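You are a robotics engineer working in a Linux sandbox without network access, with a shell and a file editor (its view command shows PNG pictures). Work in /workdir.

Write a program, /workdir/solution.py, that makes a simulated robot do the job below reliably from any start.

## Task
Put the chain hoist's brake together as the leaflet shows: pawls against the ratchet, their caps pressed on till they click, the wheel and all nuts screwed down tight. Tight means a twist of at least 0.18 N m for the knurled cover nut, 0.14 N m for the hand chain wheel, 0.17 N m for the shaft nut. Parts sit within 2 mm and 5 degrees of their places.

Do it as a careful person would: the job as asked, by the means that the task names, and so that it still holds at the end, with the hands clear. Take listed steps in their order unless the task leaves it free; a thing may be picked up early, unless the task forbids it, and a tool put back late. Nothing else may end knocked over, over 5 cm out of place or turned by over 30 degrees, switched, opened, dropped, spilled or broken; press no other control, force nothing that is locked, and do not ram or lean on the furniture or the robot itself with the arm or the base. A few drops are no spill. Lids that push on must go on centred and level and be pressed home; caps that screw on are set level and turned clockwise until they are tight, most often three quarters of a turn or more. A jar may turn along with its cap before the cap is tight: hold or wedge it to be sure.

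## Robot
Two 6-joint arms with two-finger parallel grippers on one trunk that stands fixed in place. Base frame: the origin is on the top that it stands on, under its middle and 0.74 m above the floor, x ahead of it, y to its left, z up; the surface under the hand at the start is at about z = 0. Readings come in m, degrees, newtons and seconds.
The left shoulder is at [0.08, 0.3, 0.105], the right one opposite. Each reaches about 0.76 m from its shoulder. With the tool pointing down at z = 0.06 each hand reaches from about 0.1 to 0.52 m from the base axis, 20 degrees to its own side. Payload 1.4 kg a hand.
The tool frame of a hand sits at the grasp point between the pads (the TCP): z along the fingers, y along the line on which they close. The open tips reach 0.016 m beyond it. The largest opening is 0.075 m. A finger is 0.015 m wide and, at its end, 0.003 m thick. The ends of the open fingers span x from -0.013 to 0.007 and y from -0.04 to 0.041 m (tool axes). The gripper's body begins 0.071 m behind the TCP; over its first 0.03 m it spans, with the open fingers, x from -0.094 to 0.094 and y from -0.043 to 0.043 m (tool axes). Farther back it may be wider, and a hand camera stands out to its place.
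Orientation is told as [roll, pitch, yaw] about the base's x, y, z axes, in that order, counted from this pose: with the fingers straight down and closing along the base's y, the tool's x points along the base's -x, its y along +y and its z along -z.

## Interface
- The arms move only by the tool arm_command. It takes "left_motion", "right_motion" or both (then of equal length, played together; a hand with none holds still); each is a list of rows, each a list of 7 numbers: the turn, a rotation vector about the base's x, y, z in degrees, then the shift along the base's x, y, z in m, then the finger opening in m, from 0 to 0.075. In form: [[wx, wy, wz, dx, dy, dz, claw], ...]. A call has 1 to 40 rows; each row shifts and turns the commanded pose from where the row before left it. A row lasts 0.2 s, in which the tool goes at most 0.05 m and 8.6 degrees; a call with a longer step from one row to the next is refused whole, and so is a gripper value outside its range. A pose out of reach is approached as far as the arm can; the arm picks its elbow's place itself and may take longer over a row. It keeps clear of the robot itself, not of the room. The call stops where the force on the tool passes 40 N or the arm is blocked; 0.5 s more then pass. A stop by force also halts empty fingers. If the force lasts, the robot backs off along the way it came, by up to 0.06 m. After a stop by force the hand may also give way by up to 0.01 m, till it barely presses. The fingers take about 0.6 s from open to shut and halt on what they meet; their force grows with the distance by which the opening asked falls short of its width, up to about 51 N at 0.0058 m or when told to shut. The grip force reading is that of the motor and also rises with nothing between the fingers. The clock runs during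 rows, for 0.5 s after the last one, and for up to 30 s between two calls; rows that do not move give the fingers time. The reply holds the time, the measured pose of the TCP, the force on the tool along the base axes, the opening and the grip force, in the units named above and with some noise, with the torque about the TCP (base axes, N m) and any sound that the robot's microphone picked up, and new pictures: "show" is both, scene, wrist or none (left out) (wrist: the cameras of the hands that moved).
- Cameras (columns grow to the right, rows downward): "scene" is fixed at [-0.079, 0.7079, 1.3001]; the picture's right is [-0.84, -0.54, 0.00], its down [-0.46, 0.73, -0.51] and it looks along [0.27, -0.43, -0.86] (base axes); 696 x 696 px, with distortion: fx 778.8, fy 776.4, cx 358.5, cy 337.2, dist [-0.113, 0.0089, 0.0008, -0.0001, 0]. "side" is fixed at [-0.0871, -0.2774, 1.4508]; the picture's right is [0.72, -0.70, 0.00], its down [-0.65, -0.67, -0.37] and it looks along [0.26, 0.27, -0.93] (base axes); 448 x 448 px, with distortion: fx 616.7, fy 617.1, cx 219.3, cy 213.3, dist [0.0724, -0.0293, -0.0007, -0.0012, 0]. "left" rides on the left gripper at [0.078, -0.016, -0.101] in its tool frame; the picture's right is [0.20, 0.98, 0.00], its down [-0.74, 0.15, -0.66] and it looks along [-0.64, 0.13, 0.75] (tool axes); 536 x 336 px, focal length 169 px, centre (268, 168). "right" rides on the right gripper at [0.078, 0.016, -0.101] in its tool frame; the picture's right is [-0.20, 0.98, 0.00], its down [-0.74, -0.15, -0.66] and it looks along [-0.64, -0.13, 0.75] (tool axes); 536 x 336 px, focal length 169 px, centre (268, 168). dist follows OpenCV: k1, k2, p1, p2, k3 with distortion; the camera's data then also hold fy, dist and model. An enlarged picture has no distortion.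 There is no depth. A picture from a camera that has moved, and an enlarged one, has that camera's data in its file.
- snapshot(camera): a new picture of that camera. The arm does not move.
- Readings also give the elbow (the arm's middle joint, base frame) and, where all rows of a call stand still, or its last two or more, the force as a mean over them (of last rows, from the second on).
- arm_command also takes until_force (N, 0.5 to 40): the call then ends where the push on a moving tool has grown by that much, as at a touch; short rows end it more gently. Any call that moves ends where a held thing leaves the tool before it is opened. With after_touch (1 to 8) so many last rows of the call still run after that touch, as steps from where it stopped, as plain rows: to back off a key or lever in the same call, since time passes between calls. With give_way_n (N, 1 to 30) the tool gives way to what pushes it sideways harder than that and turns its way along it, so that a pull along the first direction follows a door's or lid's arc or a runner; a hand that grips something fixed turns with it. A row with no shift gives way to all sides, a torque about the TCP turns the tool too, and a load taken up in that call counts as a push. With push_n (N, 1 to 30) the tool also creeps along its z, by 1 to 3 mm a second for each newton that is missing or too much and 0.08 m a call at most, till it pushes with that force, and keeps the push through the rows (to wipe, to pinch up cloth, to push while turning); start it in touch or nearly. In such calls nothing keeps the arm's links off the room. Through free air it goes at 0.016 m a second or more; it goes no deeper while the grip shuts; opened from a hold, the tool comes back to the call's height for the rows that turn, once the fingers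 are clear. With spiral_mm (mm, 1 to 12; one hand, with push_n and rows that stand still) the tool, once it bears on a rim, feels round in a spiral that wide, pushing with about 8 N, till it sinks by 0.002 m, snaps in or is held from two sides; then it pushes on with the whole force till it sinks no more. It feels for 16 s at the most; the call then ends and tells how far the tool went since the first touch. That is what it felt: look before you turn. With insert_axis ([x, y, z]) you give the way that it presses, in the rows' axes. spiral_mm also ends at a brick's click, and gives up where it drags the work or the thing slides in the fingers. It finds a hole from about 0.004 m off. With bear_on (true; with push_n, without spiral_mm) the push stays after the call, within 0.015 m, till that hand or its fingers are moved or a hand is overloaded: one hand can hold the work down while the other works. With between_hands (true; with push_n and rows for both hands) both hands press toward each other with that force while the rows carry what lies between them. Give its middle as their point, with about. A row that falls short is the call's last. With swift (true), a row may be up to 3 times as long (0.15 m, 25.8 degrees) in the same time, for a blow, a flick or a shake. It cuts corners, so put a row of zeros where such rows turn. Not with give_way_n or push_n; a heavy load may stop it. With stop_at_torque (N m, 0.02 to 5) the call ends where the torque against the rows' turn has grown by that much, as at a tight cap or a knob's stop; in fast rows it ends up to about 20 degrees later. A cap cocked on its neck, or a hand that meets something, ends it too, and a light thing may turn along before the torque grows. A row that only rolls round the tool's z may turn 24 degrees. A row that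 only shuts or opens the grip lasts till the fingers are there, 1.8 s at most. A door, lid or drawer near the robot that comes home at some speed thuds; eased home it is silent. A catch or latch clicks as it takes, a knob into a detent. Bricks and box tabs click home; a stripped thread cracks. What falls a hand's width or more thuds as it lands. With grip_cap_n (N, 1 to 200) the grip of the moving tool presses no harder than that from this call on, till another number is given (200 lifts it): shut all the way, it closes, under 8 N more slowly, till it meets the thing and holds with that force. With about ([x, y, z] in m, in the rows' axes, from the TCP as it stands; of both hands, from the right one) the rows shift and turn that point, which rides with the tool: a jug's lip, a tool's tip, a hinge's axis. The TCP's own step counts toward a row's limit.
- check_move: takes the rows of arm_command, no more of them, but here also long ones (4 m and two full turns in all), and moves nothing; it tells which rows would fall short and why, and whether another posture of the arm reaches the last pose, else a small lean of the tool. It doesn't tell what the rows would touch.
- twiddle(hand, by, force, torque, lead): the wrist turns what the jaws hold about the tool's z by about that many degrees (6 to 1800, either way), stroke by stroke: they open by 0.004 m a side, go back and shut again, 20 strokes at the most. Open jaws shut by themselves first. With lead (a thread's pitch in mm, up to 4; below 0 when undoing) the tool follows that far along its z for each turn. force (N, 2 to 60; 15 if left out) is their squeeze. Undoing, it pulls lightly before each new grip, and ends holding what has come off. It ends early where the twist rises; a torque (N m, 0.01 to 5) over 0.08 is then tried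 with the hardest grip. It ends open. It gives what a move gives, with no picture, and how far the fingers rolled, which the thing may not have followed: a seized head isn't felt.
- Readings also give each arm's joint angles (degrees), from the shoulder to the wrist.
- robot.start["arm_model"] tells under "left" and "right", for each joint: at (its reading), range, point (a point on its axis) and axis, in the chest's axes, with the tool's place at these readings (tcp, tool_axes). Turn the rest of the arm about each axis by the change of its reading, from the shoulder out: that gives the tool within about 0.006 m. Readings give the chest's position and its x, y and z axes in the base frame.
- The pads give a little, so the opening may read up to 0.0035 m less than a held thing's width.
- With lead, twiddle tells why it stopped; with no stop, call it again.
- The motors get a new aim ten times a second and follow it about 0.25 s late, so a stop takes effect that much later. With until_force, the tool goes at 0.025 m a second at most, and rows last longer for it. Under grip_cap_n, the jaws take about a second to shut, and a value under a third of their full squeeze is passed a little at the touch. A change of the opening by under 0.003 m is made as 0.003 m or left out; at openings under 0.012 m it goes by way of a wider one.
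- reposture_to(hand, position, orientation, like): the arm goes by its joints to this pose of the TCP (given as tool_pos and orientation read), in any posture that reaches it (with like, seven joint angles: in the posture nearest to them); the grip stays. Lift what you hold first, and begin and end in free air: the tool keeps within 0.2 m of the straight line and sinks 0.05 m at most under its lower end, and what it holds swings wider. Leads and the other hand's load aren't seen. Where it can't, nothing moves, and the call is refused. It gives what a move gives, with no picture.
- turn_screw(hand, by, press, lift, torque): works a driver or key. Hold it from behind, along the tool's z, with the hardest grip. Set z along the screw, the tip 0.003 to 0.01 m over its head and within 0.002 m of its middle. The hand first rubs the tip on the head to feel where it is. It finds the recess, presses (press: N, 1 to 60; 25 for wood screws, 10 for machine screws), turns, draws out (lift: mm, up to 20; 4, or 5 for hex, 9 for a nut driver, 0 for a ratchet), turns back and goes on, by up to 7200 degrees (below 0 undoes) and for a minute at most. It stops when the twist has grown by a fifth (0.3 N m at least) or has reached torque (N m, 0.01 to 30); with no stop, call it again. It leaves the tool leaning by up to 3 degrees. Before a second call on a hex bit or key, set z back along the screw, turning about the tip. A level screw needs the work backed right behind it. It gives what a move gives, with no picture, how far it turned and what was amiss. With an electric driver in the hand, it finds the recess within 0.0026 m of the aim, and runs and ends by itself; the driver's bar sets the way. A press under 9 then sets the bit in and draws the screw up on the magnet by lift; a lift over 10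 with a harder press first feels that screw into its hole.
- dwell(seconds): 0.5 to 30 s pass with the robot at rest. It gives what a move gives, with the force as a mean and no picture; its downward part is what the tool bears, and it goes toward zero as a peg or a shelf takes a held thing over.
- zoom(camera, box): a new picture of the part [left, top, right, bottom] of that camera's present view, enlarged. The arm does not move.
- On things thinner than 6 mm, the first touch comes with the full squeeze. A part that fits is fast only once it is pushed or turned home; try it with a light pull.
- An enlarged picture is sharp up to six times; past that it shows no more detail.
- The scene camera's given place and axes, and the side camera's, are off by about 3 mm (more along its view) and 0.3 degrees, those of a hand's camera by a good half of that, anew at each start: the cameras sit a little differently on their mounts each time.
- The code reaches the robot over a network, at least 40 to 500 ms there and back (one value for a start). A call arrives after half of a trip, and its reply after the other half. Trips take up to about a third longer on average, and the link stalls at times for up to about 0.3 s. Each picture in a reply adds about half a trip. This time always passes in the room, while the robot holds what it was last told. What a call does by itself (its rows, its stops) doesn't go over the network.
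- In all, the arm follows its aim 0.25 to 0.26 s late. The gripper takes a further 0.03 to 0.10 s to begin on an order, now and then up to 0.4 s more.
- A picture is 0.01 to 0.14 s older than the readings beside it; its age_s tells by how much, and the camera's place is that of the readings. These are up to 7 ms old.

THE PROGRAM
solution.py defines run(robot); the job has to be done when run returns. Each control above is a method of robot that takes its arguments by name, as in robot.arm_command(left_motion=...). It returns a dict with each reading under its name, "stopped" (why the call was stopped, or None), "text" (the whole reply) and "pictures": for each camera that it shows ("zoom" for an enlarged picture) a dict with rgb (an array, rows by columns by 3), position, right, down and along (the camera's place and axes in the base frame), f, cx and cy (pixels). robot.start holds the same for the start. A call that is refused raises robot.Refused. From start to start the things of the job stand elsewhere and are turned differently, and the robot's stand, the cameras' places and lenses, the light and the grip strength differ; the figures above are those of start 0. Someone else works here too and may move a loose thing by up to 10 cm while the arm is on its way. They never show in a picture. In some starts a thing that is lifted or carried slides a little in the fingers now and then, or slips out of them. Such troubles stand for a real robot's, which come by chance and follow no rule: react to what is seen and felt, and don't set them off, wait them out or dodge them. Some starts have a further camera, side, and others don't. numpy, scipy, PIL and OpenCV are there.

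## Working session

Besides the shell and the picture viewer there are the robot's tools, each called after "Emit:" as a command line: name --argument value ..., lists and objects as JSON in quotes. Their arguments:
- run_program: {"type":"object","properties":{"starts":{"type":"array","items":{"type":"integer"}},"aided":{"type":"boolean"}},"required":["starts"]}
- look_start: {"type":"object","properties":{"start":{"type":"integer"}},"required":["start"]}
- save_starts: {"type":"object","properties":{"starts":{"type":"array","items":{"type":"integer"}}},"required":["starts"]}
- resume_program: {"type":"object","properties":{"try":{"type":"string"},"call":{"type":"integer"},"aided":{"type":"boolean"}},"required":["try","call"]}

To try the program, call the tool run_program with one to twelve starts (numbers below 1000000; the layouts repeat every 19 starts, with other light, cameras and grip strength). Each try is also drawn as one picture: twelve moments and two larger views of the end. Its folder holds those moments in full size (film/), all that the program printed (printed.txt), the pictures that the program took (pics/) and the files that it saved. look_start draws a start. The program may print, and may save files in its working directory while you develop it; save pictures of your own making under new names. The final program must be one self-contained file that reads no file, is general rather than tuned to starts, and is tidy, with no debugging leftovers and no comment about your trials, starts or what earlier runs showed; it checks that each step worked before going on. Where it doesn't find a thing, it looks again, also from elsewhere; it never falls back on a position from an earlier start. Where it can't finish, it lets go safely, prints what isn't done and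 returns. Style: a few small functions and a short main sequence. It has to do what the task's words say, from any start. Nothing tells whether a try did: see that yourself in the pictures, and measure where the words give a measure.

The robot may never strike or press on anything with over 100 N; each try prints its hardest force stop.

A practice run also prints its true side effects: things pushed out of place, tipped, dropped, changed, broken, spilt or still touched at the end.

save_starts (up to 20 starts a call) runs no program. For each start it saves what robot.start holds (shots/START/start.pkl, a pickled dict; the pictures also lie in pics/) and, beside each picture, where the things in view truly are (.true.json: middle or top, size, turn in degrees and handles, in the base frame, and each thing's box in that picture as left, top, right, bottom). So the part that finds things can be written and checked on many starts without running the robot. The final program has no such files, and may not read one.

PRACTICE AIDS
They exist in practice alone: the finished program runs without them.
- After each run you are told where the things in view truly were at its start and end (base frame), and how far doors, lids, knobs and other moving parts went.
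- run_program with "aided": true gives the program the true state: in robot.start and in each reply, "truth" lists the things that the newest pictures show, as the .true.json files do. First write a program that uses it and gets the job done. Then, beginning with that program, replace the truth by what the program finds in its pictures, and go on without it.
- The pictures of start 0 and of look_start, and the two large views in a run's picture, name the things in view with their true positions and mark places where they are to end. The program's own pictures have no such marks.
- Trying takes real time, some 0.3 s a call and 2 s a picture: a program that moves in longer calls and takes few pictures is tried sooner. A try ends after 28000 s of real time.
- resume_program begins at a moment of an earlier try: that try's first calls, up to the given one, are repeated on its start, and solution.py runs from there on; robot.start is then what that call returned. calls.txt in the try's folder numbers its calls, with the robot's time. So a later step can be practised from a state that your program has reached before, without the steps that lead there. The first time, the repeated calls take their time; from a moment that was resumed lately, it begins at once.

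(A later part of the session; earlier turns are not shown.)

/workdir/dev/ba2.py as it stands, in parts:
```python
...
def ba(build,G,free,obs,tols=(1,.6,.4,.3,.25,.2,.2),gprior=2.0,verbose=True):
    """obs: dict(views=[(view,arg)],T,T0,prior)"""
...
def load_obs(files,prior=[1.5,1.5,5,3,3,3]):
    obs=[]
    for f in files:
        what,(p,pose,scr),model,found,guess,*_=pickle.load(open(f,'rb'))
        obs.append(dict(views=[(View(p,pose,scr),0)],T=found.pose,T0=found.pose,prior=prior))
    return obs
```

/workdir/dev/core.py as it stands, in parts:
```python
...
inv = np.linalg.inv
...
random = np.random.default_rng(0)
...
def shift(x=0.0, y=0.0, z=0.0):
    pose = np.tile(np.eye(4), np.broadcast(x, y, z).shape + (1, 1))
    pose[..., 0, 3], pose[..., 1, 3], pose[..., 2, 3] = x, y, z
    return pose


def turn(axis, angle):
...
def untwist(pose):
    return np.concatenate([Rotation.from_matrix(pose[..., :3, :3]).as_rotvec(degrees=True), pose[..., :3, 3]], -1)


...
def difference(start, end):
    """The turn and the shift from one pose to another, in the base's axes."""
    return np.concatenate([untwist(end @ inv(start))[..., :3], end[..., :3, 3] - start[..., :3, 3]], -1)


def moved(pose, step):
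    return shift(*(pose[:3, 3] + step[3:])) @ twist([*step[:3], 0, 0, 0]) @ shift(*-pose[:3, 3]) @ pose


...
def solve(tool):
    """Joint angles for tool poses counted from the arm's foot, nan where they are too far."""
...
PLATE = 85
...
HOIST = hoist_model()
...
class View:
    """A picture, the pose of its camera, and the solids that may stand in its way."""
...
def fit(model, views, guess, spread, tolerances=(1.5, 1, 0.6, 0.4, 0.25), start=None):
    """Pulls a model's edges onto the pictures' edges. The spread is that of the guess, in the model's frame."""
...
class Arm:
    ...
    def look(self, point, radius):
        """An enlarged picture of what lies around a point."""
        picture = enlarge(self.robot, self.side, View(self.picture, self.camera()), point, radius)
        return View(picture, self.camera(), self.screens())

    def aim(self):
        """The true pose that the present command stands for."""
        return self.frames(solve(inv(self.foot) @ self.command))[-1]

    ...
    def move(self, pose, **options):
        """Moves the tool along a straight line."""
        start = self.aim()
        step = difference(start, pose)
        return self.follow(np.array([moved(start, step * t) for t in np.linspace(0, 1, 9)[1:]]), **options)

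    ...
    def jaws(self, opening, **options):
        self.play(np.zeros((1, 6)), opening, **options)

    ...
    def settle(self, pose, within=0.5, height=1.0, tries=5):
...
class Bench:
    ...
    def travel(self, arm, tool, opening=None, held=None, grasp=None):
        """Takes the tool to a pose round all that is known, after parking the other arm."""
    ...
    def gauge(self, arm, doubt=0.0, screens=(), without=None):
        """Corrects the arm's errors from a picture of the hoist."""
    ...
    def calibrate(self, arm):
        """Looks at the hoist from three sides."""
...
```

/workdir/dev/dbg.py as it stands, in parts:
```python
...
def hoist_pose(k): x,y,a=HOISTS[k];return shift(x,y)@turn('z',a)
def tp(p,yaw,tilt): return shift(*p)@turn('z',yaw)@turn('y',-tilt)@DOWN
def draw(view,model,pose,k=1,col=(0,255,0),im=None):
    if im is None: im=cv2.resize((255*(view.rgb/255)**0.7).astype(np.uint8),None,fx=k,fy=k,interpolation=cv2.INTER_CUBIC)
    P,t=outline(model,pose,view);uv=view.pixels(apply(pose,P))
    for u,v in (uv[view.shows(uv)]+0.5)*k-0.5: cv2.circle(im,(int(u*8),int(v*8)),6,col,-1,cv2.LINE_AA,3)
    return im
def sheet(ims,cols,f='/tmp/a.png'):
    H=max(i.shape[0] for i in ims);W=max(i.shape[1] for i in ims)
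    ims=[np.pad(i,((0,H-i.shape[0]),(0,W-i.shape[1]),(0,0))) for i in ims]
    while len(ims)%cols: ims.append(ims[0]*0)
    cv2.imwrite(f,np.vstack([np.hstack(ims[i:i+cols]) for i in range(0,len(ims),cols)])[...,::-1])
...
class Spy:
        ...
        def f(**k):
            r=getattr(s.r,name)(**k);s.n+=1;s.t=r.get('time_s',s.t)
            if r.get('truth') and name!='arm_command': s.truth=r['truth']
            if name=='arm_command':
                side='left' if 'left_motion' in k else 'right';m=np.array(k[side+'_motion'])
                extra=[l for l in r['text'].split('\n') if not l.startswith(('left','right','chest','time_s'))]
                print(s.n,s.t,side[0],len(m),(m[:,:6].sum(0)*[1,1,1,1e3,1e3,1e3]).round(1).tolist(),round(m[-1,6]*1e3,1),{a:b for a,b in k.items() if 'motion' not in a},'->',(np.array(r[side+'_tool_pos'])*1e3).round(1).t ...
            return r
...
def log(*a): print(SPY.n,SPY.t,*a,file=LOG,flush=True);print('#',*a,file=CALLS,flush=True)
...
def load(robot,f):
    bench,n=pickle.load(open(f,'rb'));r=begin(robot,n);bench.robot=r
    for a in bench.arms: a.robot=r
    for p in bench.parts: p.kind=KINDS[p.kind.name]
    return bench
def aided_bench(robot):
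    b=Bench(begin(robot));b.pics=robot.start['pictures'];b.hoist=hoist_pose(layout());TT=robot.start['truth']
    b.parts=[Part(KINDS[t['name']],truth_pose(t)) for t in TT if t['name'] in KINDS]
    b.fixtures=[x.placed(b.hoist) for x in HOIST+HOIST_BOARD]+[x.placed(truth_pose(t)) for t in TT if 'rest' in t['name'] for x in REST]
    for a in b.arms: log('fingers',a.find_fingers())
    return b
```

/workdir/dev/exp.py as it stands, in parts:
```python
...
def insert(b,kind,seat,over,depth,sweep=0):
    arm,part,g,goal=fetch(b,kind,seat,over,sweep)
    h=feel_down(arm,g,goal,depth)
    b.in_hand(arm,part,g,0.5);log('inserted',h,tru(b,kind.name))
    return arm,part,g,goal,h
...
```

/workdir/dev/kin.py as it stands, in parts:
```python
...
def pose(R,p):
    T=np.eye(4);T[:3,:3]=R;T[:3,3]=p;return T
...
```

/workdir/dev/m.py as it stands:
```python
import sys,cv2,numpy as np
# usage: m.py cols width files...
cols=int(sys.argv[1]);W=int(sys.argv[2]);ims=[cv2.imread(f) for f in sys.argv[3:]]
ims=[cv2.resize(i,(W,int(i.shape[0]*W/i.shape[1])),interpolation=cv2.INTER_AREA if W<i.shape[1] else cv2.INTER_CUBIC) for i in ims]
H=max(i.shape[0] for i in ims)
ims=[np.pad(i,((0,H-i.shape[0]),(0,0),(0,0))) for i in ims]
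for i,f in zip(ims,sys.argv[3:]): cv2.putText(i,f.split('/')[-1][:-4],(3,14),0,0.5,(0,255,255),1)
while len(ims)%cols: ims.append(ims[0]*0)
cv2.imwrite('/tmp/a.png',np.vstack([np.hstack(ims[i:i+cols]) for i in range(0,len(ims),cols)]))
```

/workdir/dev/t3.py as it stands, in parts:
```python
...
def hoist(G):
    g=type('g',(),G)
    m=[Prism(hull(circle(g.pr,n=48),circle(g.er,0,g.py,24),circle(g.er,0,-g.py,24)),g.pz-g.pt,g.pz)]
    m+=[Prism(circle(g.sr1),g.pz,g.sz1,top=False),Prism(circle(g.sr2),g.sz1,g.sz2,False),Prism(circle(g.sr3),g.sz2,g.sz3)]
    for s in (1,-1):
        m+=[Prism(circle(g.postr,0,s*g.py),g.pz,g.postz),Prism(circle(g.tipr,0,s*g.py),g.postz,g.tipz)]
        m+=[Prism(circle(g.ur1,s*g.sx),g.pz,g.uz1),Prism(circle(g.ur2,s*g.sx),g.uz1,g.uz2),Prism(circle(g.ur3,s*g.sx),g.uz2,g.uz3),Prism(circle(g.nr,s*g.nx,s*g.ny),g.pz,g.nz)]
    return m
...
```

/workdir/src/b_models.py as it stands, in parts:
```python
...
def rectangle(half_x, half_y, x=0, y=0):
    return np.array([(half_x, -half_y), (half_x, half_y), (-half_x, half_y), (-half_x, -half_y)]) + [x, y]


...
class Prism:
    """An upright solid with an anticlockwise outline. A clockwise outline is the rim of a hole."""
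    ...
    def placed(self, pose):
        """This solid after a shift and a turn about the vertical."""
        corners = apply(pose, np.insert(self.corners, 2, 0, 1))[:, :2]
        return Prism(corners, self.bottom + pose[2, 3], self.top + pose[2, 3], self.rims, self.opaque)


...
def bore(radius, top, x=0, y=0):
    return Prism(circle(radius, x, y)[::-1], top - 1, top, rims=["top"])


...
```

View /tmp/a.png

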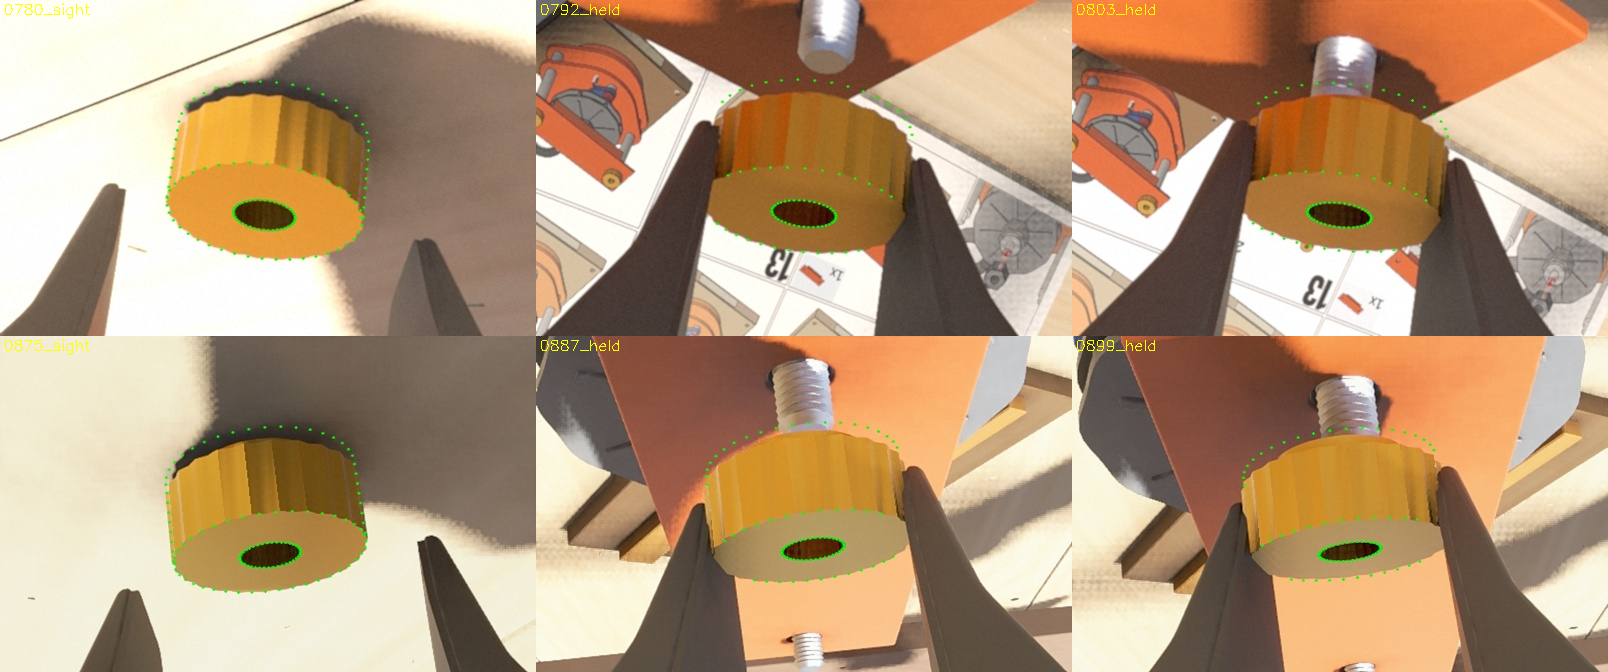

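```bash
cd /workdir; cat dev/ba2.py; cd runs/023_start0/tr; python3 /workdir/dev/m.py 2 800 0758_gauge.jpg 0791_gauge.jpg 0886_gauge.jpg 0952_gauge.jpg
```

```text
from dbg import *
def eqs(models,pose,view,tol,eps):
    e=edge_equations(models[0],pose,view,tol)
    if e is None: return None
    P,t=outline(models[0],pose,view);ins=view.shows(view.pixels(apply(pose,P)))
    F=[]
    for m in models[1:]:
        P2,_=outline(m,pose,view)
        D=(P2-P)[ins]/eps if P2.shape==P.shape else 0*P[ins]
        D[np.abs(D).max(1)>20]=0
        F.append((D*e[0][:,3:]).sum(1))
    return (np.array(F).T,*e)
def ba(build,G,free,obs,tols=(1,.6,.4,.3,.25,.2,.2),gprior=2.0,verbose=True):
    """obs: dict(views=[(view,arg)],T,T0,prior)"""
    G=dict(G);G0=dict(G);n=len(free);eps=1e-4
    for tol in tols:
        N=n+6*len(obs);A0=np.zeros((N,N));b0=np.zeros(N);R=[];cache={}
        A0[:n,:n]=np.eye(n)/gprior**2;b0[:n]=[(G0[k]-G[k])/gprior**2 for k in free]
        for j,o in enumerate(obs):
            sl=slice(n+6*j,n+6*j+6)
            A0[sl,sl]=np.diag(1/np.square(o['prior']));b0[sl]=-A0[sl,sl]@untwist(inv(o['T0'])@o['T'])
            for v,arg in o['views']:
                if arg not in cache: cache[arg]=[build(G,arg)]+[build({**G,k:G[k]+eps},arg) for k in free]
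                e=eqs(cache[arg],o['T'],v,tol,eps)
                if e is None: continue
                F=np.zeros((len(e[1]),N));F[:,:n]=e[0];F[:,sl]=e[1];R.append((F,*e[2:]))
        J,at,w,fs=(np.concatenate(c) for c in zip(*R));x=np.zeros(N)
        for _ in range(15):
            p=w*np.exp(-0.5*(at-(J@x)[:,None])**2);tot=p.sum(1);k=fs*tot/(tot+0.3)/4
            A=A0+J.T@(J*k[:,None]);x=np.linalg.solve(A,b0+J.T@(k*(p*at).sum(1)/(tot+1e-9)))
        for i,k in enumerate(free): G[k]+=x[i]
        for j,o in enumerate(obs): o['T']=o['T']@twist(x[n+6*j:n+6*j+6])
    sd=np.sqrt(np.diag(inv(A)))[:n]
    if verbose: print(round(p.max(1)@fs/fs.sum(),3),' '.join(f'{k}={G[k]:.2f}({s:.2f})' for k,s in zip(free,sd)))
    return G
def load_obs(files,prior=[1.5,1.5,5,3,3,3]):
    obs=[]
    for f in files:
        what,(p,pose,scr),model,found,guess,*_=pickle.load(open(f,'rb'))
        obs.append(dict(views=[(View(p,pose,scr),0)],T=found.pose,T0=found.pose,prior=prior))
    return obs
```

View /tmp/a.png

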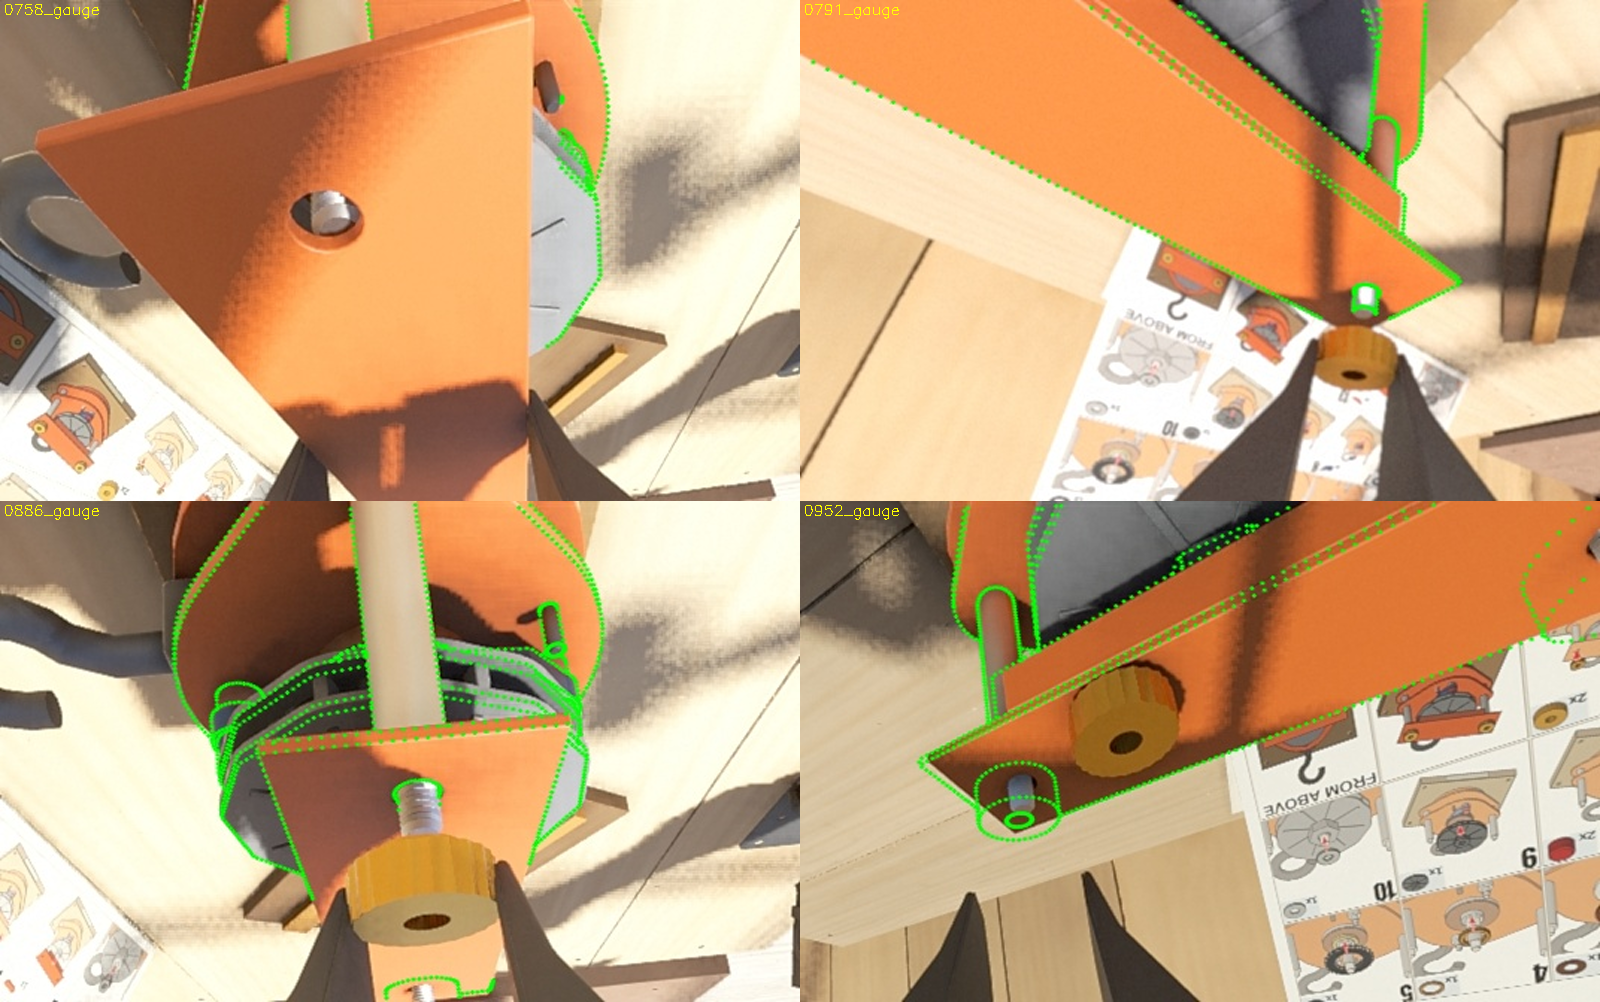

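```bash
cd /workdir; grep -n "PUT shaft" runs/023_start0/dev.txt | cut -c1-80; awk '/PUT shaft/{f=1} f{print; if(++n>20) exit}' runs/023_start0/dev.txt | cut -c1-170; grep spiral runs/023_start0/moves.txt | sed 's/\[0.0, 0.0, 0.0, 0.0, 0.0, 0.0\]//; s/.insert_axis.*-1\]//' | cut -c1-260 | head -12
```

```text
52:565 755.3 PUT shaft nut left 4.263430584683901 False [360.  50. 148.] tilt 30
565 755.3 PUT shaft nut left 4.263430584683901 False [360.  50. 148.] tilt 30.0
565 755.3 path 28 top 204 pitch 157
567 758.9 sight left 0.81 [ 0.12 -0.02 -0.03  1.4   1.09  0.76] [100.46  -3.72   0.76]
569 760.5 sight left 0.83 [ 0.08 -0.03  0.51 -0.77  0.05  0.19] [101.    -3.48   0.19]
572 763.6 grip left w 22.9 [100.27   0.83  18.5 ]
574 764.8 held left 0.86 [-1.74  1.68  0.22 -0.93  0.27 -4.82] [101.18  -2.92  24.21]
574 764.8 path 29 top 214 pitch 166
576 768.7 gauge left 0.35 [ 0.52 -1.46 -0.19 -0.44  0.93  0.25] [359.56  50.93 110.25]
577 768.7 held left 0.79 [-0.24  0.11 -0.25 -0.05 -0.14 -0.01] [359.04  46.   166.59]
579 771.6 feel [-0.59  1.02  8.36] 4 [-4.0, -1.1, 3.5]
581 789.5 feel [-0.31  0.76  6.45] 3 [-3.4, 2.8, 7.7]
583 790.3 held left 0.8 [-0.06  0.23  0.1   0.11  0.15  1.09] [359.8   51.1  155.37]
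583 790.3 inserted 6.445883820767669 [([0.36, 0.05, 0.162], -11.0, 0, [0.156, 0.167])]
585 795.3 stroke 0 True yaw -120.7 h 6.4 [-0.54 -2.67  5.78] Mz 0.07 w 22.9 [(-130.0, 0, [0.156, 0.167])] 
594 809.8 stroke 1 True yaw -119.9 h 5.8 [ 0.29 -2.72  4.57] Mz 0.1 w 22.9 [(110.0, 0, [0.155, 0.166])] 
601 822.4 stroke 2 True yaw -119.5 h 5.1 [ 0.45 -2.21  3.79] Mz 0.08 w 22.9 [(-10.0, 0, [0.155, 0.166])] 
608 834.8 stroke 3 True yaw -119.4 h 4.4 [ 0.43 -2.63  3.49] Mz 0.02 w 22.9 [(-129.0, 0, [0.154, 0.165])] 
615 847.5 stroke 4 True yaw -119.3 h 3.8 [ 0.53 -2.86  2.66] Mz 0.07 w 22.9 [(111.0, 0, [0.154, 0.165])] 
622 860.1 stroke 5 True yaw -119.2 h 3.1 [ 0.29 -2.22  2.03] Mz 0.04 w 22.9 [(-9.0, 0, [0.153, 0.164])] 
629 872.7 stroke 6 True yaw -119.5 h 2.5 [ 0.61 -2.09  0.96] Mz 0.09 w 22.9 [(-129.0, 0, [0.153, 0.164])] 
636 884.9 stroke 7 True yaw -119.5 h 1.8 [ 0.34 -3.28  0.8 ] Mz 0.09 w 22.9 [(110.0, 0, [0.152, 0.163])] 
555 741.7 l 3  0.0 {'push_n': 10, 'spiral_mm': 2, } -> [360.4, 53.2, 174.4] F [-1.2, 0.0, 10.0] M [-0.03, 0.04, 0.05] w 22.9 50.8 the left tool went since the first touch: [0.0001, 0.0, -0.0004]
557 752.1 l 3  0.0 {'push_n': 10, 'spiral_mm': 3.5, } -> [360.7, 54.5, 162.9] F [-0.9, 0.1, -0.3] M [-0.02, -0.04, 0.01] w 22.9 51.6 the left tool went since the first touch: [-0.0026, 0.0026, -0.0138] stopped in row 3 (left hand): it sank and bears again, or 
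581 789.5 l 3  0.0 {'push_n': 10, 'spiral_mm': 2, } -> [360.2, 49.8, 180.2] F [-3.4, 2.8, 7.7] M [-0.19, -0.07, -0.05] w 22.7 51.1 the left tool went since the first touch: [0.0002, -0.0001, -0.0012]
763 1092.6 r 3  0.0 {'push_n': 10, 'spiral_mm': 2, } -> [359.1, 49.7, 188.9] F [-1.0, 1.6, 8.5] M [-0.09, 0.06, -0.21] w 53.7 50.2 the right tool went since the first touch: [0.0001, 0.0002, -0.0009]
765 1102.3 r 3  0.0 {'push_n': 10, 'spiral_mm': 3.5, } -> [359.3, 47.7, 184.3] F [-6.3, -5.3, -6.5] M [0.08, 0.03, 0.01] w 53.9 51.2 the right tool went since the first touch: [-0.0004, -0.0029, -0.0057] stopped in row 3 (right hand): it sank and bears again, 
767 1110.7 r 3  0.0 {'push_n': 10, 'spiral_mm': 1.5, } -> [356.3, 49.9, 177.5] F [3.1, 3.0, 6.6] M [-0.35, 0.13, 0.0] w 53.7 50.8 the right tool went since the first touch: [-0.0002, 0.0006, -0.0065] stopped in row 3 (right hand): it sank and bears again, or i
796 1162.3 l 3  0.0 {'push_n': 10, 'spiral_mm': 2, } -> [357.4, 120.3, 193.3] F [2.4, -1.5, 11.2] M [0.04, -0.02, 0.06] w 25.3 51.2 the left tool went since the first touch: [-0.0001, 0.0, -0.0003]
798 1180.3 l 3  0.0 {'push_n': 10, 'spiral_mm': 3.5, } -> [358.6, 121.4, 193.5] F [0.4, 1.1, 7.7] M [-0.07, -0.1, 0.01] w 25.3 51.0 the left tool went since the first touch: [-0.0002, 0.0002, -0.0001]
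800 1198.0 l 3  0.0 {'push_n': 10, 'spiral_mm': 1.5, } -> [358.2, 120.7, 193.1] F [-0.7, 2.0, 10.9] M [-0.07, -0.1, -0.06] w 25.3 51.1 the left tool went since the first touch: [0.0, -0.0001, -0.0001]
802 1216.0 l 3  0.0 {'push_n': 10, 'spiral_mm': 3, } -> [360.6, 123.9, 192.7] F [-0.1, -2.9, 14.1] M [-0.02, -0.04, 0.06] w 25.3 51.0 the left tool went since the first touch: [0.0001, 0.0004, -0.0001]
892 1358.4 r 3  0.0 {'push_n': 10, 'spiral_mm': 2, } -> [364.8, -23.3, 197.3] F [-0.2, 0.5, 8.1] M [0.03, 0.09, -0.02] w 25.3 51.4 the right tool went since the first touch: [0.0001, 0.0001, -0.0006]
894 1376.9 r 3  0.0 {'push_n': 10, 'spiral_mm': 3.5, } -> [362.6, -19.9, 196.8] F [-0.5, 0.7, 9.2] M [0.07, 0.06, -0.06] w 25.3 51.0 the right tool went since the first touch: [-0.0006, 0.0005, -0.0003]
```

```bash
cd /workdir; cat > solution.py <<'EOF'
import sys; sys.path.insert(0,'/workdir/dev')
from dbg import *
def run(robot):
    b=aided_bench(robot);rng=np.random.default_rng(1);D=[]
    arm=b.arms[0];b.calibrate(arm)
    middle=b.hoist@shift(z=PLATE+25);model=[s.placed(shift(z=-PLATE-25)) for s in HOIST]
    def rec(tag):
        v=arm.look(middle[:3,3],75);f=fit(model,[v],middle,[2,2,2,5,5,5],(3,2,1.5,1,.6,.4,.25))
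        true=middle@inv(f.pose)@arm.tool;r=arm.reply
        D.append((tag,arm.motors.copy(),arm.tool,true,f.score,r['left_contact_force'],r['left_torque'],arm.aim()))
        log(tag,round(f.score,2),difference(arm.tool,true),r['left_contact_force'])
    T=b.hoist@tp((0,0,185),-60,28)
    b.travel(arm,T,40);b.gauge(arm);rec('start')
    for i in range(36):
        arm.move(moved(T,rng.normal(size=6)*[1,1,1,3,3,3]),pace=4);rec('free')
    arm.move(T);arm.settle(T);arm.jaws(0);T=b.hoist@tp((0,0,95),-60,28)@shift(0,0,-16)
    T=b.hoist@shift(-32,28,0)@tp((0,0,PLATE+16),-15,25)
    arm.move(shift(z=100)@T);arm.move(shift(z=8)@T)
    for k in list(range(6,-12,-2))+list(range(-8,8,2)):
        arm.move(shift(z=k)@T,pace=2);rec(f'press{k}')
    arm.move(shift(z=100)@T)
    pickle.dump(D,open('D.pkl','wb'))
EOF
```

```text
(no output)
```

Emit:
run_program --starts '[0]' --aided true

```text
start 0: the program ran to its end; ended at 84 s after 124 calls; force stops 0; side effects: none; picture: runs/027_start0/film.png
truly, at the start (base frame, m): brake hub middle [0.356, 0.449, 0.03], turned -123.0 degrees; friction disc middle [0.433, 0.403, 0.023], turned -123.0 degrees; friction disc middle [0.387, 0.331, 0.023], turned -123.0 degrees; bronze bush middle [0.313, 0.382, 0.024], turned -123.0 degrees; ratchet ring middle [0.338, 0.256, 0.024], turned -123.0 degrees; check washer middle [0.272, 0.32, 0.023], turned -123.0 degrees; pawl middle [0.218, -0.125, 0.004], turned -79.0 degrees; pawl middle [0.311, -0.098, 0.004], turned -75.0 degrees; wheel guard middle [0.45, -0.26, 0.009], turned 173.0 degrees; pawl cap middle [0.317, -0.181, 0.006], turned -78.0 degrees; knurled cover nut middle [0.382, -0.164, 0.007], turned -86.0 degrees; pawl cap middle [0.127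, -0.219, 0.006], turned 119.0 degrees; knurled cover nut middle [0.279, -0.396, 0.007], turned 31.0 degrees; hand chain wheel middle [0.499, -0.104, 0.02], turned -2.0 degrees; shaft nut middle [0.1, -0.002, 0.006], turned -113.0 degrees; brake parts rest middle [0.348, 0.354, 0.011], turned -123.0 degrees
truly, at the end (base frame, m): brake hub middle [0.356, 0.449, 0.03], turned -123.0 degrees; friction disc middle [0.433, 0.403, 0.023], turned -123.0 degrees; friction disc middle [0.387, 0.331, 0.023], turned -123.0 degrees; bronze bush middle [0.313, 0.382, 0.024], turned -123.0 degrees; ratchet ring middle [0.338, 0.256, 0.024], turned -123.0 degrees; check washer middle [0.272, 0.32, 0.023], turned -123.0 degrees; pawl middle [0.218, -0.125, 0.004], turned -79.0 degrees; pawl middle [0.311, -0.098, 0.004], turned -75.0 degrees; wheel guard middle [0.45, -0.26, 0.009], turned 173.0 degrees; pawl cap middle [0.317, -0.181, 0.006], turned -78.0 degrees; knurled cover nut middle [0.382, -0.164, 0.007], turned -86.0 degrees; pawl cap middle [0.127, -0.219, 0.006], turned 119.0 degrees; knurled cover nut middle [0.279, -0.396, 0.007], turned 31.0 degrees; hand chain wheel middle [0.499, -0.104, 0.02], turned -2.0 degrees; shaft nut middle [0.1, -0.002, 0.006], turned -113.0 degrees; brake parts rest middle [0.348, 0.354, 0.011], turned -123.0 degrees
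```

```bash
cd /workdir; cut -d' ' -f3- runs/027_start0/dev.txt | cut -c1-110 | grep -v path | sed -n '3,18p;43,70p'
```

```text
gauge left 0.56 [ 1.77 -1.22  0.15  3.57  4.57 -1.1 ] [363.57  54.57 108.9 ]
gauge left 0.57 [ 0.18 -0.05 -0.09  1.28  0.77  0.22] [361.28  50.77 110.22]
gauge left 0.57 [ 0.22  0.14  0.13  0.15  0.55 -0.39] [360.15  50.55 109.61]
gauge left 0.56 [-0.08  0.11  0.14 -1.03 -0.41  0.01] [358.97  49.59 110.01]
start 0.54 [ 0.01 -0.01 -0.01  0.09 -0.19 -0.  ] [-0.1, 0.0, 2.1]
free 0.55 [-0.04  0.06  0.16  0.67  0.76 -0.2 ] [-3.0, 2.8, -2.1]
free 0.56 [ 0.08 -0.03 -0.14 -0.73 -0.74 -0.2 ] [2.2, -2.2, 1.6]
free 0.56 [ 0.08  0.02 -0.09 -0.34 -0.51 -0.49] [1.8, -1.3, 2.7]
free 0.55 [ 0.09 -0.01 -0.1  -0.36 -0.74 -0.7 ] [3.6, -3.6, 3.2]
free 0.55 [ 0.17  0.02  0.07  0.56  0.54 -0.56] [3.4, -1.6, 1.4]
free 0.57 [-0.06  0.03  0.14  0.59  0.7  -0.42] [-4.2, 3.6, -3.5]
free 0.56 [ 0.13 -0.03  0.13  0.74  0.83 -0.52] [3.5, -2.5, 2.2]
free 0.55 [ 0.08 -0.11 -0.06 -0.32 -0.49 -0.11] [2.7, -2.2, 2.1]
free 0.55 [ 0.06 -0.14 -0.2  -0.26 -0.4  -0.44] [2.5, -1.5, 2.0]
free 0.55 [ 0.06  0.07  0.13  0.6   0.53 -0.47] [1.7, -2.2, 1.5]
free 0.56 [ 0.19 -0.04 -0.05 -0.48 -0.87 -0.49] [3.7, -4.1, 2.3]
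free 0.55 [ 0.08  0.04  0.09  0.63  0.67 -0.51] [4.0, -2.3, 1.7]
press6 0.61 [ 0.13 -0.04  0.18  0.71 -0.01  0.03] [0.0, 1.1, 0.1]
press4 0.59 [ 0.05 -0.06  0.07  0.57 -0.19  0.14] [-1.6, 2.5, -1.0]
press2 0.6 [ 0.05 -0.11  0.08  0.35 -0.27  0.29] [0.4, 0.5, 2.4]
press0 0.58 [ 0.03 -0.11  0.08  0.45 -0.54  0.37] [-0.6, 0.7, 2.3]
press-2 0.59 [ 0.01 -0.12 -0.04  0.34 -0.69  0.19] [0.8, -1.3, 4.6]
press-4 0.59 [ 0.01 -0.17  0.11  0.77 -0.35  0.6 ] [0.7, -0.3, 9.0]
press-6 0.58 [-0.08 -0.18  0.04  0.68 -0.54  0.89] [-0.9, 0.6, 14.1]
press-8 0.57 [-0.15 -0.32  0.    0.76 -0.51  1.38] [-1.4, 1.9, 17.6]
press-10 0.57 [-0.18 -0.31  0.02  1.08 -0.53  2.16] [-3.4, 3.1, 22.1]
press-8 0.58 [-0.08 -0.34 -0.    0.76 -0.73  1.69] [-5.7, 3.8, 15.6]
press-6 0.58 [-0.03 -0.26 -0.02  0.49 -0.53  1.21] [-3.4, 3.2, 10.0]
press-4 0.58 [-0.04 -0.17  0.09  0.76 -0.13  0.6 ] [-3.5, 3.4, 5.0]
press-2 0.59 [-0.01 -0.16  0.    0.38 -0.53  0.32] [-3.2, 3.7, 2.0]
press0 0.6 [ 0.08 -0.12  0.11  0.41 -0.25 -0.05] [-3.2, 2.4, -0.8]
press2 0.59 [ 0.09 -0.08  0.15  0.87 -0.01  0.05] [-2.6, 2.6, -2.1]
press4 0.59 [ 0.06 -0.14  0.14  0.81 -0.11 -0.17] [-2.5, 2.5, -1.9]
press6 0.59 [ 0.06 -0.03  0.09  0.83 -0.17 -0.1 ] [-0.3, 0.4, -2.2]
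```

```bash
cd /workdir; cat > dev/t18.py <<'EOF'
from ba2 import *
H=hoist_pose(0);ims=[]
for n in ('0792','0803','0887','0899'):
    what,(p,pose,scr),model,found,guess,mot,side,tool=pickle.load(open(f'/workdir/runs/023_start0/tr/{n}_held.pkl','rb'))
    v=View(p,pose,[]);im=draw(v,HOIST,H,1.5,(0,0,255));im=draw(v,GUARD.model,H@shift(z=146.2)@turn('z',90),1.5,(255,0,255),im)
    ims.append(draw(v,model,found.pose,1.5,im=im));print(n,untwist(found.pose),pose[:3,3])
sheet(ims,2)
EOF
cd dev; python3 t18.py
```

```text
0792 [ -0.21   0.36 -10.68 358.71 117.45 183.79] [261.07  44.47 251.84]
0803 [ -2.35   2.2  -11.49 360.2  122.56 171.17] [261.9   52.23 241.55]
0887 [   0.64   -0.37 -170.2   361.38  -21.7   177.28] [ 366.83 -151.47  237.88]
0899 [  -0.36   -7.86 -171.26  362.07  -17.62  169.95] [ 365.13 -144.94  236.12]
```

View /tmp/a.png

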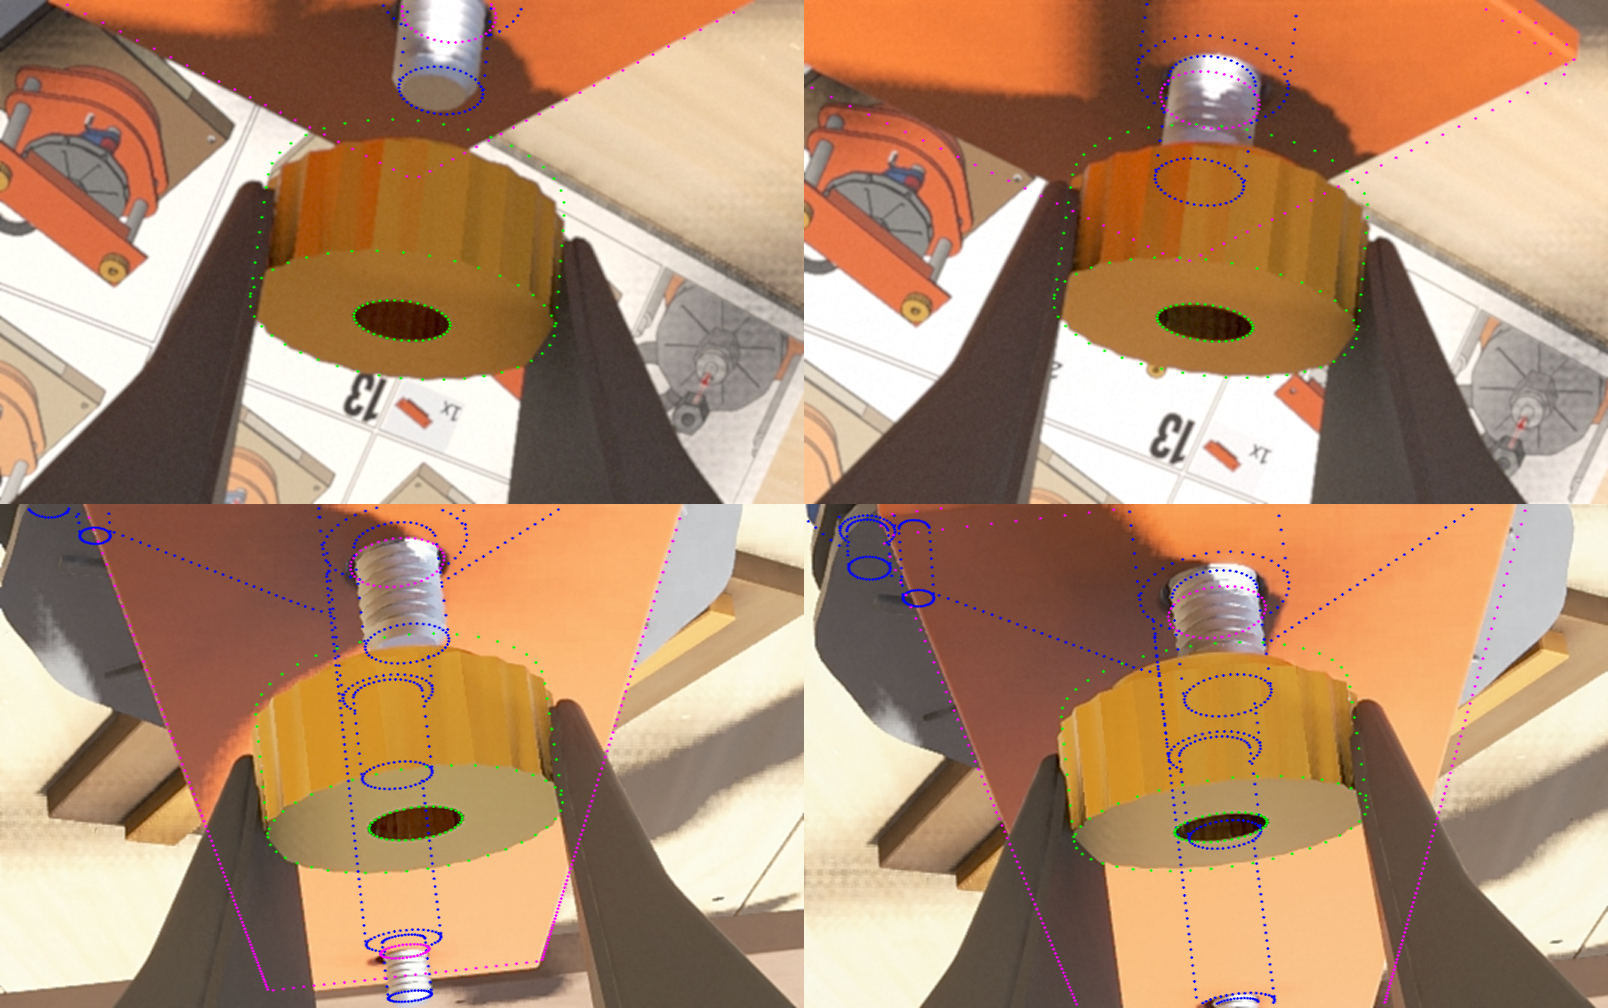

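```bash
cd /workdir; cat > dev/t19.py <<'EOF'
from dbg import *
D=pickle.load(open('/workdir/runs/027_start0/D.pkl','rb'))[:37]
foot=shift(60,300)
Q=np.array([d[1] for d in D]);E=np.array([solve(inv(foot)@d[3])-solve(inv(foot)@d[2]) for d in D]);dQ=np.diff(Q,axis=0);E=E[1:]
F=np.array([d[5] for d in D])[1:]
print(Q[0],E.std(0))
for j in range(6):
    o=np.argsort(dQ[:,j]);print(j,'dq',dQ[o,j][::2]);print('   e',E[o,j][::2]-E[:,j].mean())
EOF
cd dev; python3 t19.py
```

```text
[-37.33  12.72  77.63  64.17  -9.33 -21.35] [0.15 0.07 0.08 0.07 0.09 0.06]
0 dq [-1.42 -1.   -0.83 -0.75 -0.72 -0.52 -0.21 -0.07 -0.01  0.    0.05  0.26  0.3   0.35  0.53  0.56  0.85  1.21]
   e [ 0.2   0.16  0.21  0.23  0.15  0.21  0.11 -0.06 -0.02 -0.01 -0.16 -0.11 -0.14 -0.19 -0.02 -0.17 -0.18 -0.13]
1 dq [-3.58 -2.26 -1.31 -0.85 -0.67 -0.6  -0.17 -0.13 -0.03  0.05  0.13  0.23  0.3   0.36  0.81  0.92  1.27  3.76]
   e [ 0.14  0.13  0.02  0.05 -0.01 -0.02  0.11  0.07  0.03 -0.06  0.    0.02 -0.08 -0.03 -0.09 -0.1  -0.04 -0.13]
2 dq [-7.88 -3.02 -2.42 -2.23 -1.76 -1.46 -0.68 -0.5  -0.02  0.18  0.58  0.71  0.94  1.08  1.58  2.75  4.08  4.55]
   e [ 0.11  0.07  0.05 -0.01  0.15 -0.   -0.02  0.02 -0.05  0.01 -0.09 -0.05 -0.09  0.03  0.   -0.12 -0.17 -0.01]
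3 dq [-4.37 -2.83 -1.74 -1.52 -1.24 -0.7  -0.51 -0.16 -0.02  0.03  0.14  0.23  0.27  0.6   1.05  1.73  2.09  2.69]
   e [ 0.11  0.05  0.09 -0.02 -0.01  0.03  0.05 -0.04 -0.05  0.08 -0.01 -0.04  0.03 -0.07 -0.15 -0.14  0.05 -0.01]
4 dq [-2.84 -1.94 -1.29 -1.15 -0.66 -0.34 -0.25 -0.18 -0.12 -0.05  0.2   0.42  0.44  0.65  0.93  1.19  1.48  2.86]
   e [ 0.05  0.16 -0.02  0.14  0.09  0.04  0.05  0.01  0.02  0.1  -0.11 -0.03 -0.04 -0.15 -0.07 -0.07 -0.07 -0.14]
5 dq [-2.43 -1.78 -1.6  -1.44 -1.05 -0.7  -0.32 -0.07 -0.06  0.21  0.3   0.46  0.53  0.98  1.08  1.2   1.63  2.33]
   e [-0.04 -0.01  0.12  0.07  0.1   0.11  0.01  0.    0.06  0.   -0.07  0.02 -0.06  0.   -0.06 -0.01 -0.05  0.  ]
```

```bash
cd /workdir; python3 - <<'EOF'
import json,glob
seen={}
for f in glob.glob('shots/*/pics/*.true.json'):
    for t in json.load(open(f))['things']:
        seen.setdefault(t['name'],t)
for k,t in seen.items(): print({a:b for a,b in t.items() if a not in('box',)})
EOF
cat > dev/t20.py <<'EOF'
from ba2 import *
import glob
R='/workdir/runs/023_start0/tr/'
obs=load_obs([R+n+'.pkl' for n in ('0778_sight','0780_sight','0789_held','0792_held','0873_sight','0875_sight','0884_held','0887_held')])
build=lambda G,a:[rod(G['R'],G['zb'],13),rod(G['rc'],0,G['zb'],rims=['bottom']),bore(G['b'],13)]
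G=ba(build,dict(R=13.3,zb=3,rc=10,b=4.25),['zb','rc','b'],obs)
ims=[draw(o['views'][0][0],build(G,0),o['T'],1) for o in obs]
for o in obs: print(o['T'][:3,3]-o['T0'][:3,3],o['T'][:3,3])
obs=load_obs([R+n+'.pkl' for n in ('0749_sight','0751_sight','0756_held','0759_held','0768_held','0773_placed')])
build=lambda G,a:[Prism(rectangle(G['L'],G['W']),17-G['t'],17),Prism(rectangle(G['F'],G['W']),G['z'],17-G['t'],['bottom']),bore(G['b'],17,POST),bore(G['b'],17,-POST)]
G=ba(build,dict(L=88,W=27,t=2,F=60,z=0,b=4.6),['L','W','t','F','z','b'],obs)
ims+=[draw(o['views'][0][0],build(G,0),o['T'],1) for o in obs]
for o in obs: print(o['T'][:3,3]-o['T0'][:3,3],o['T'][:3,3])
sheet([ims[i] for i in (1,3,7,8,9,10,11,12,13)],3)
EOF
cd dev; OMP_NUM_THREADS=1 python3 t20.py
```

```text
{'name': 'brake hub', 'centre': [0.268, 0.466, 0.03], 'size': [0.052, 0.052, 0.018], 'yaw': -101.0, 'tilt': 0, 'foot_top_z': [0.021, 0.039]}
{'name': 'friction disc', 'centre': [0.357, 0.453, 0.023], 'size': [0.052, 0.052, 0.003], 'yaw': -101.0, 'tilt': 0, 'foot_top_z': [0.021, 0.024]}
{'name': 'bronze bush', 'centre': [0.254, 0.388, 0.024], 'size': [0.031, 0.031, 0.006], 'yaw': -101.0, 'tilt': 0, 'foot_top_z': [0.021, 0.027]}
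{'name': 'ratchet ring', 'centre': [0.325, 0.281, 0.024], 'size': [0.058, 0.058, 0.006], 'yaw': -101.0, 'tilt': 0, 'foot_top_z': [0.021, 0.027]}
{'name': 'check washer', 'centre': [0.24, 0.314, 0.023], 'size': [0.026, 0.026, 0.004], 'yaw': -101.0, 'tilt': 0, 'foot_top_z': [0.021, 0.025]}
{'name': 'pawl', 'centre': [0.147, -0.037, 0.004], 'size': [0.032, 0.034, 0.008], 'yaw': -86.0, 'tilt': 0, 'foot_top_z': [0.0, 0.008]}
{'name': 'wheel guard', 'centre': [0.196, -0.353, 0.009], 'size': [0.176, 0.054, 0.017], 'yaw': 74.0, 'tilt': 0, 'foot_top_z': [0.0, 0.017]}
{'name': 'pawl cap', 'centre': [0.029, -0.094, 0.006], 'size': [0.015, 0.015, 0.012], 'yaw': 60.0, 'tilt': 0, 'foot_top_z': [0.0, 0.012]}
{'name': 'knurled cover nut', 'centre': [0.194, -0.219, 0.007], 'size': [0.027, 0.027, 0.013], 'yaw': -106.0, 'tilt': 0, 'foot_top_z': [0.0, 0.013]}
{'name': 'hand chain wheel', 'centre': [0.368, -0.072, 0.02], 'size': [0.106, 0.106, 0.039], 'yaw': 166.0, 'tilt': 0, 'foot_top_z': [0.0, 0.039]}
{'name': 'shaft nut', 'centre': [0.152, 0.034, 0.006], 'size': [0.024, 0.028, 0.011], 'yaw': 126.0, 'tilt': 0, 'foot_top_z': [0.0, 0.011]}
{'name': 'brake parts rest', 'centre': [0.297, 0.374, 0.011], 'size': [0.25, 0.17, 0.021], 'yaw': -101.0, 'tilt': 0, 'foot_top_z': [0.0, 0.021]}
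0.823 zb=2.94(0.10) rc=8.86(0.16) b=4.20(0.05)
[-0.54  0.45  0.59] [ 382.26 -163.04   -0.55]
[-0.66  0.57  0.44] [ 381.73 -163.01    0.61]
[ 0.18 -0.14 -0.08] [ 382.59 -162.26   26.62]
[-0.18 -0.19  0.12] [358.53 117.27 183.91]
[-0.37  1.08  0.85] [ 277.92 -396.16    2.65]
[-0.49  1.06  0.52] [ 277.11 -396.34    1.64]
[-0.85  1.88  0.72] [ 275.25 -396.61   30.15]
[ 0.09 -2.37  0.84] [361.48 -24.07 178.12]
0.827 L=87.72(0.11) W=26.78(0.12) t=2.62(0.12) F=60.78(1.75) z=0.00(2.00) b=4.81(0.04)
[-0.25  0.2   0.44] [ 448.09 -263.69    0.02]
[-0.68  0.24  0.29] [ 447.33 -264.53   -0.05]
[-0.42  0.16  0.1 ] [ 441.76 -264.36   27.23]
[ 1.18 -0.34 -1.68] [361.68  44.82 158.74]
[ 0.01 -0.12  0.09] [360.84  50.55 146.19]
[-0.06  0.08  0.26] [360.26  50.97 146.33]
```

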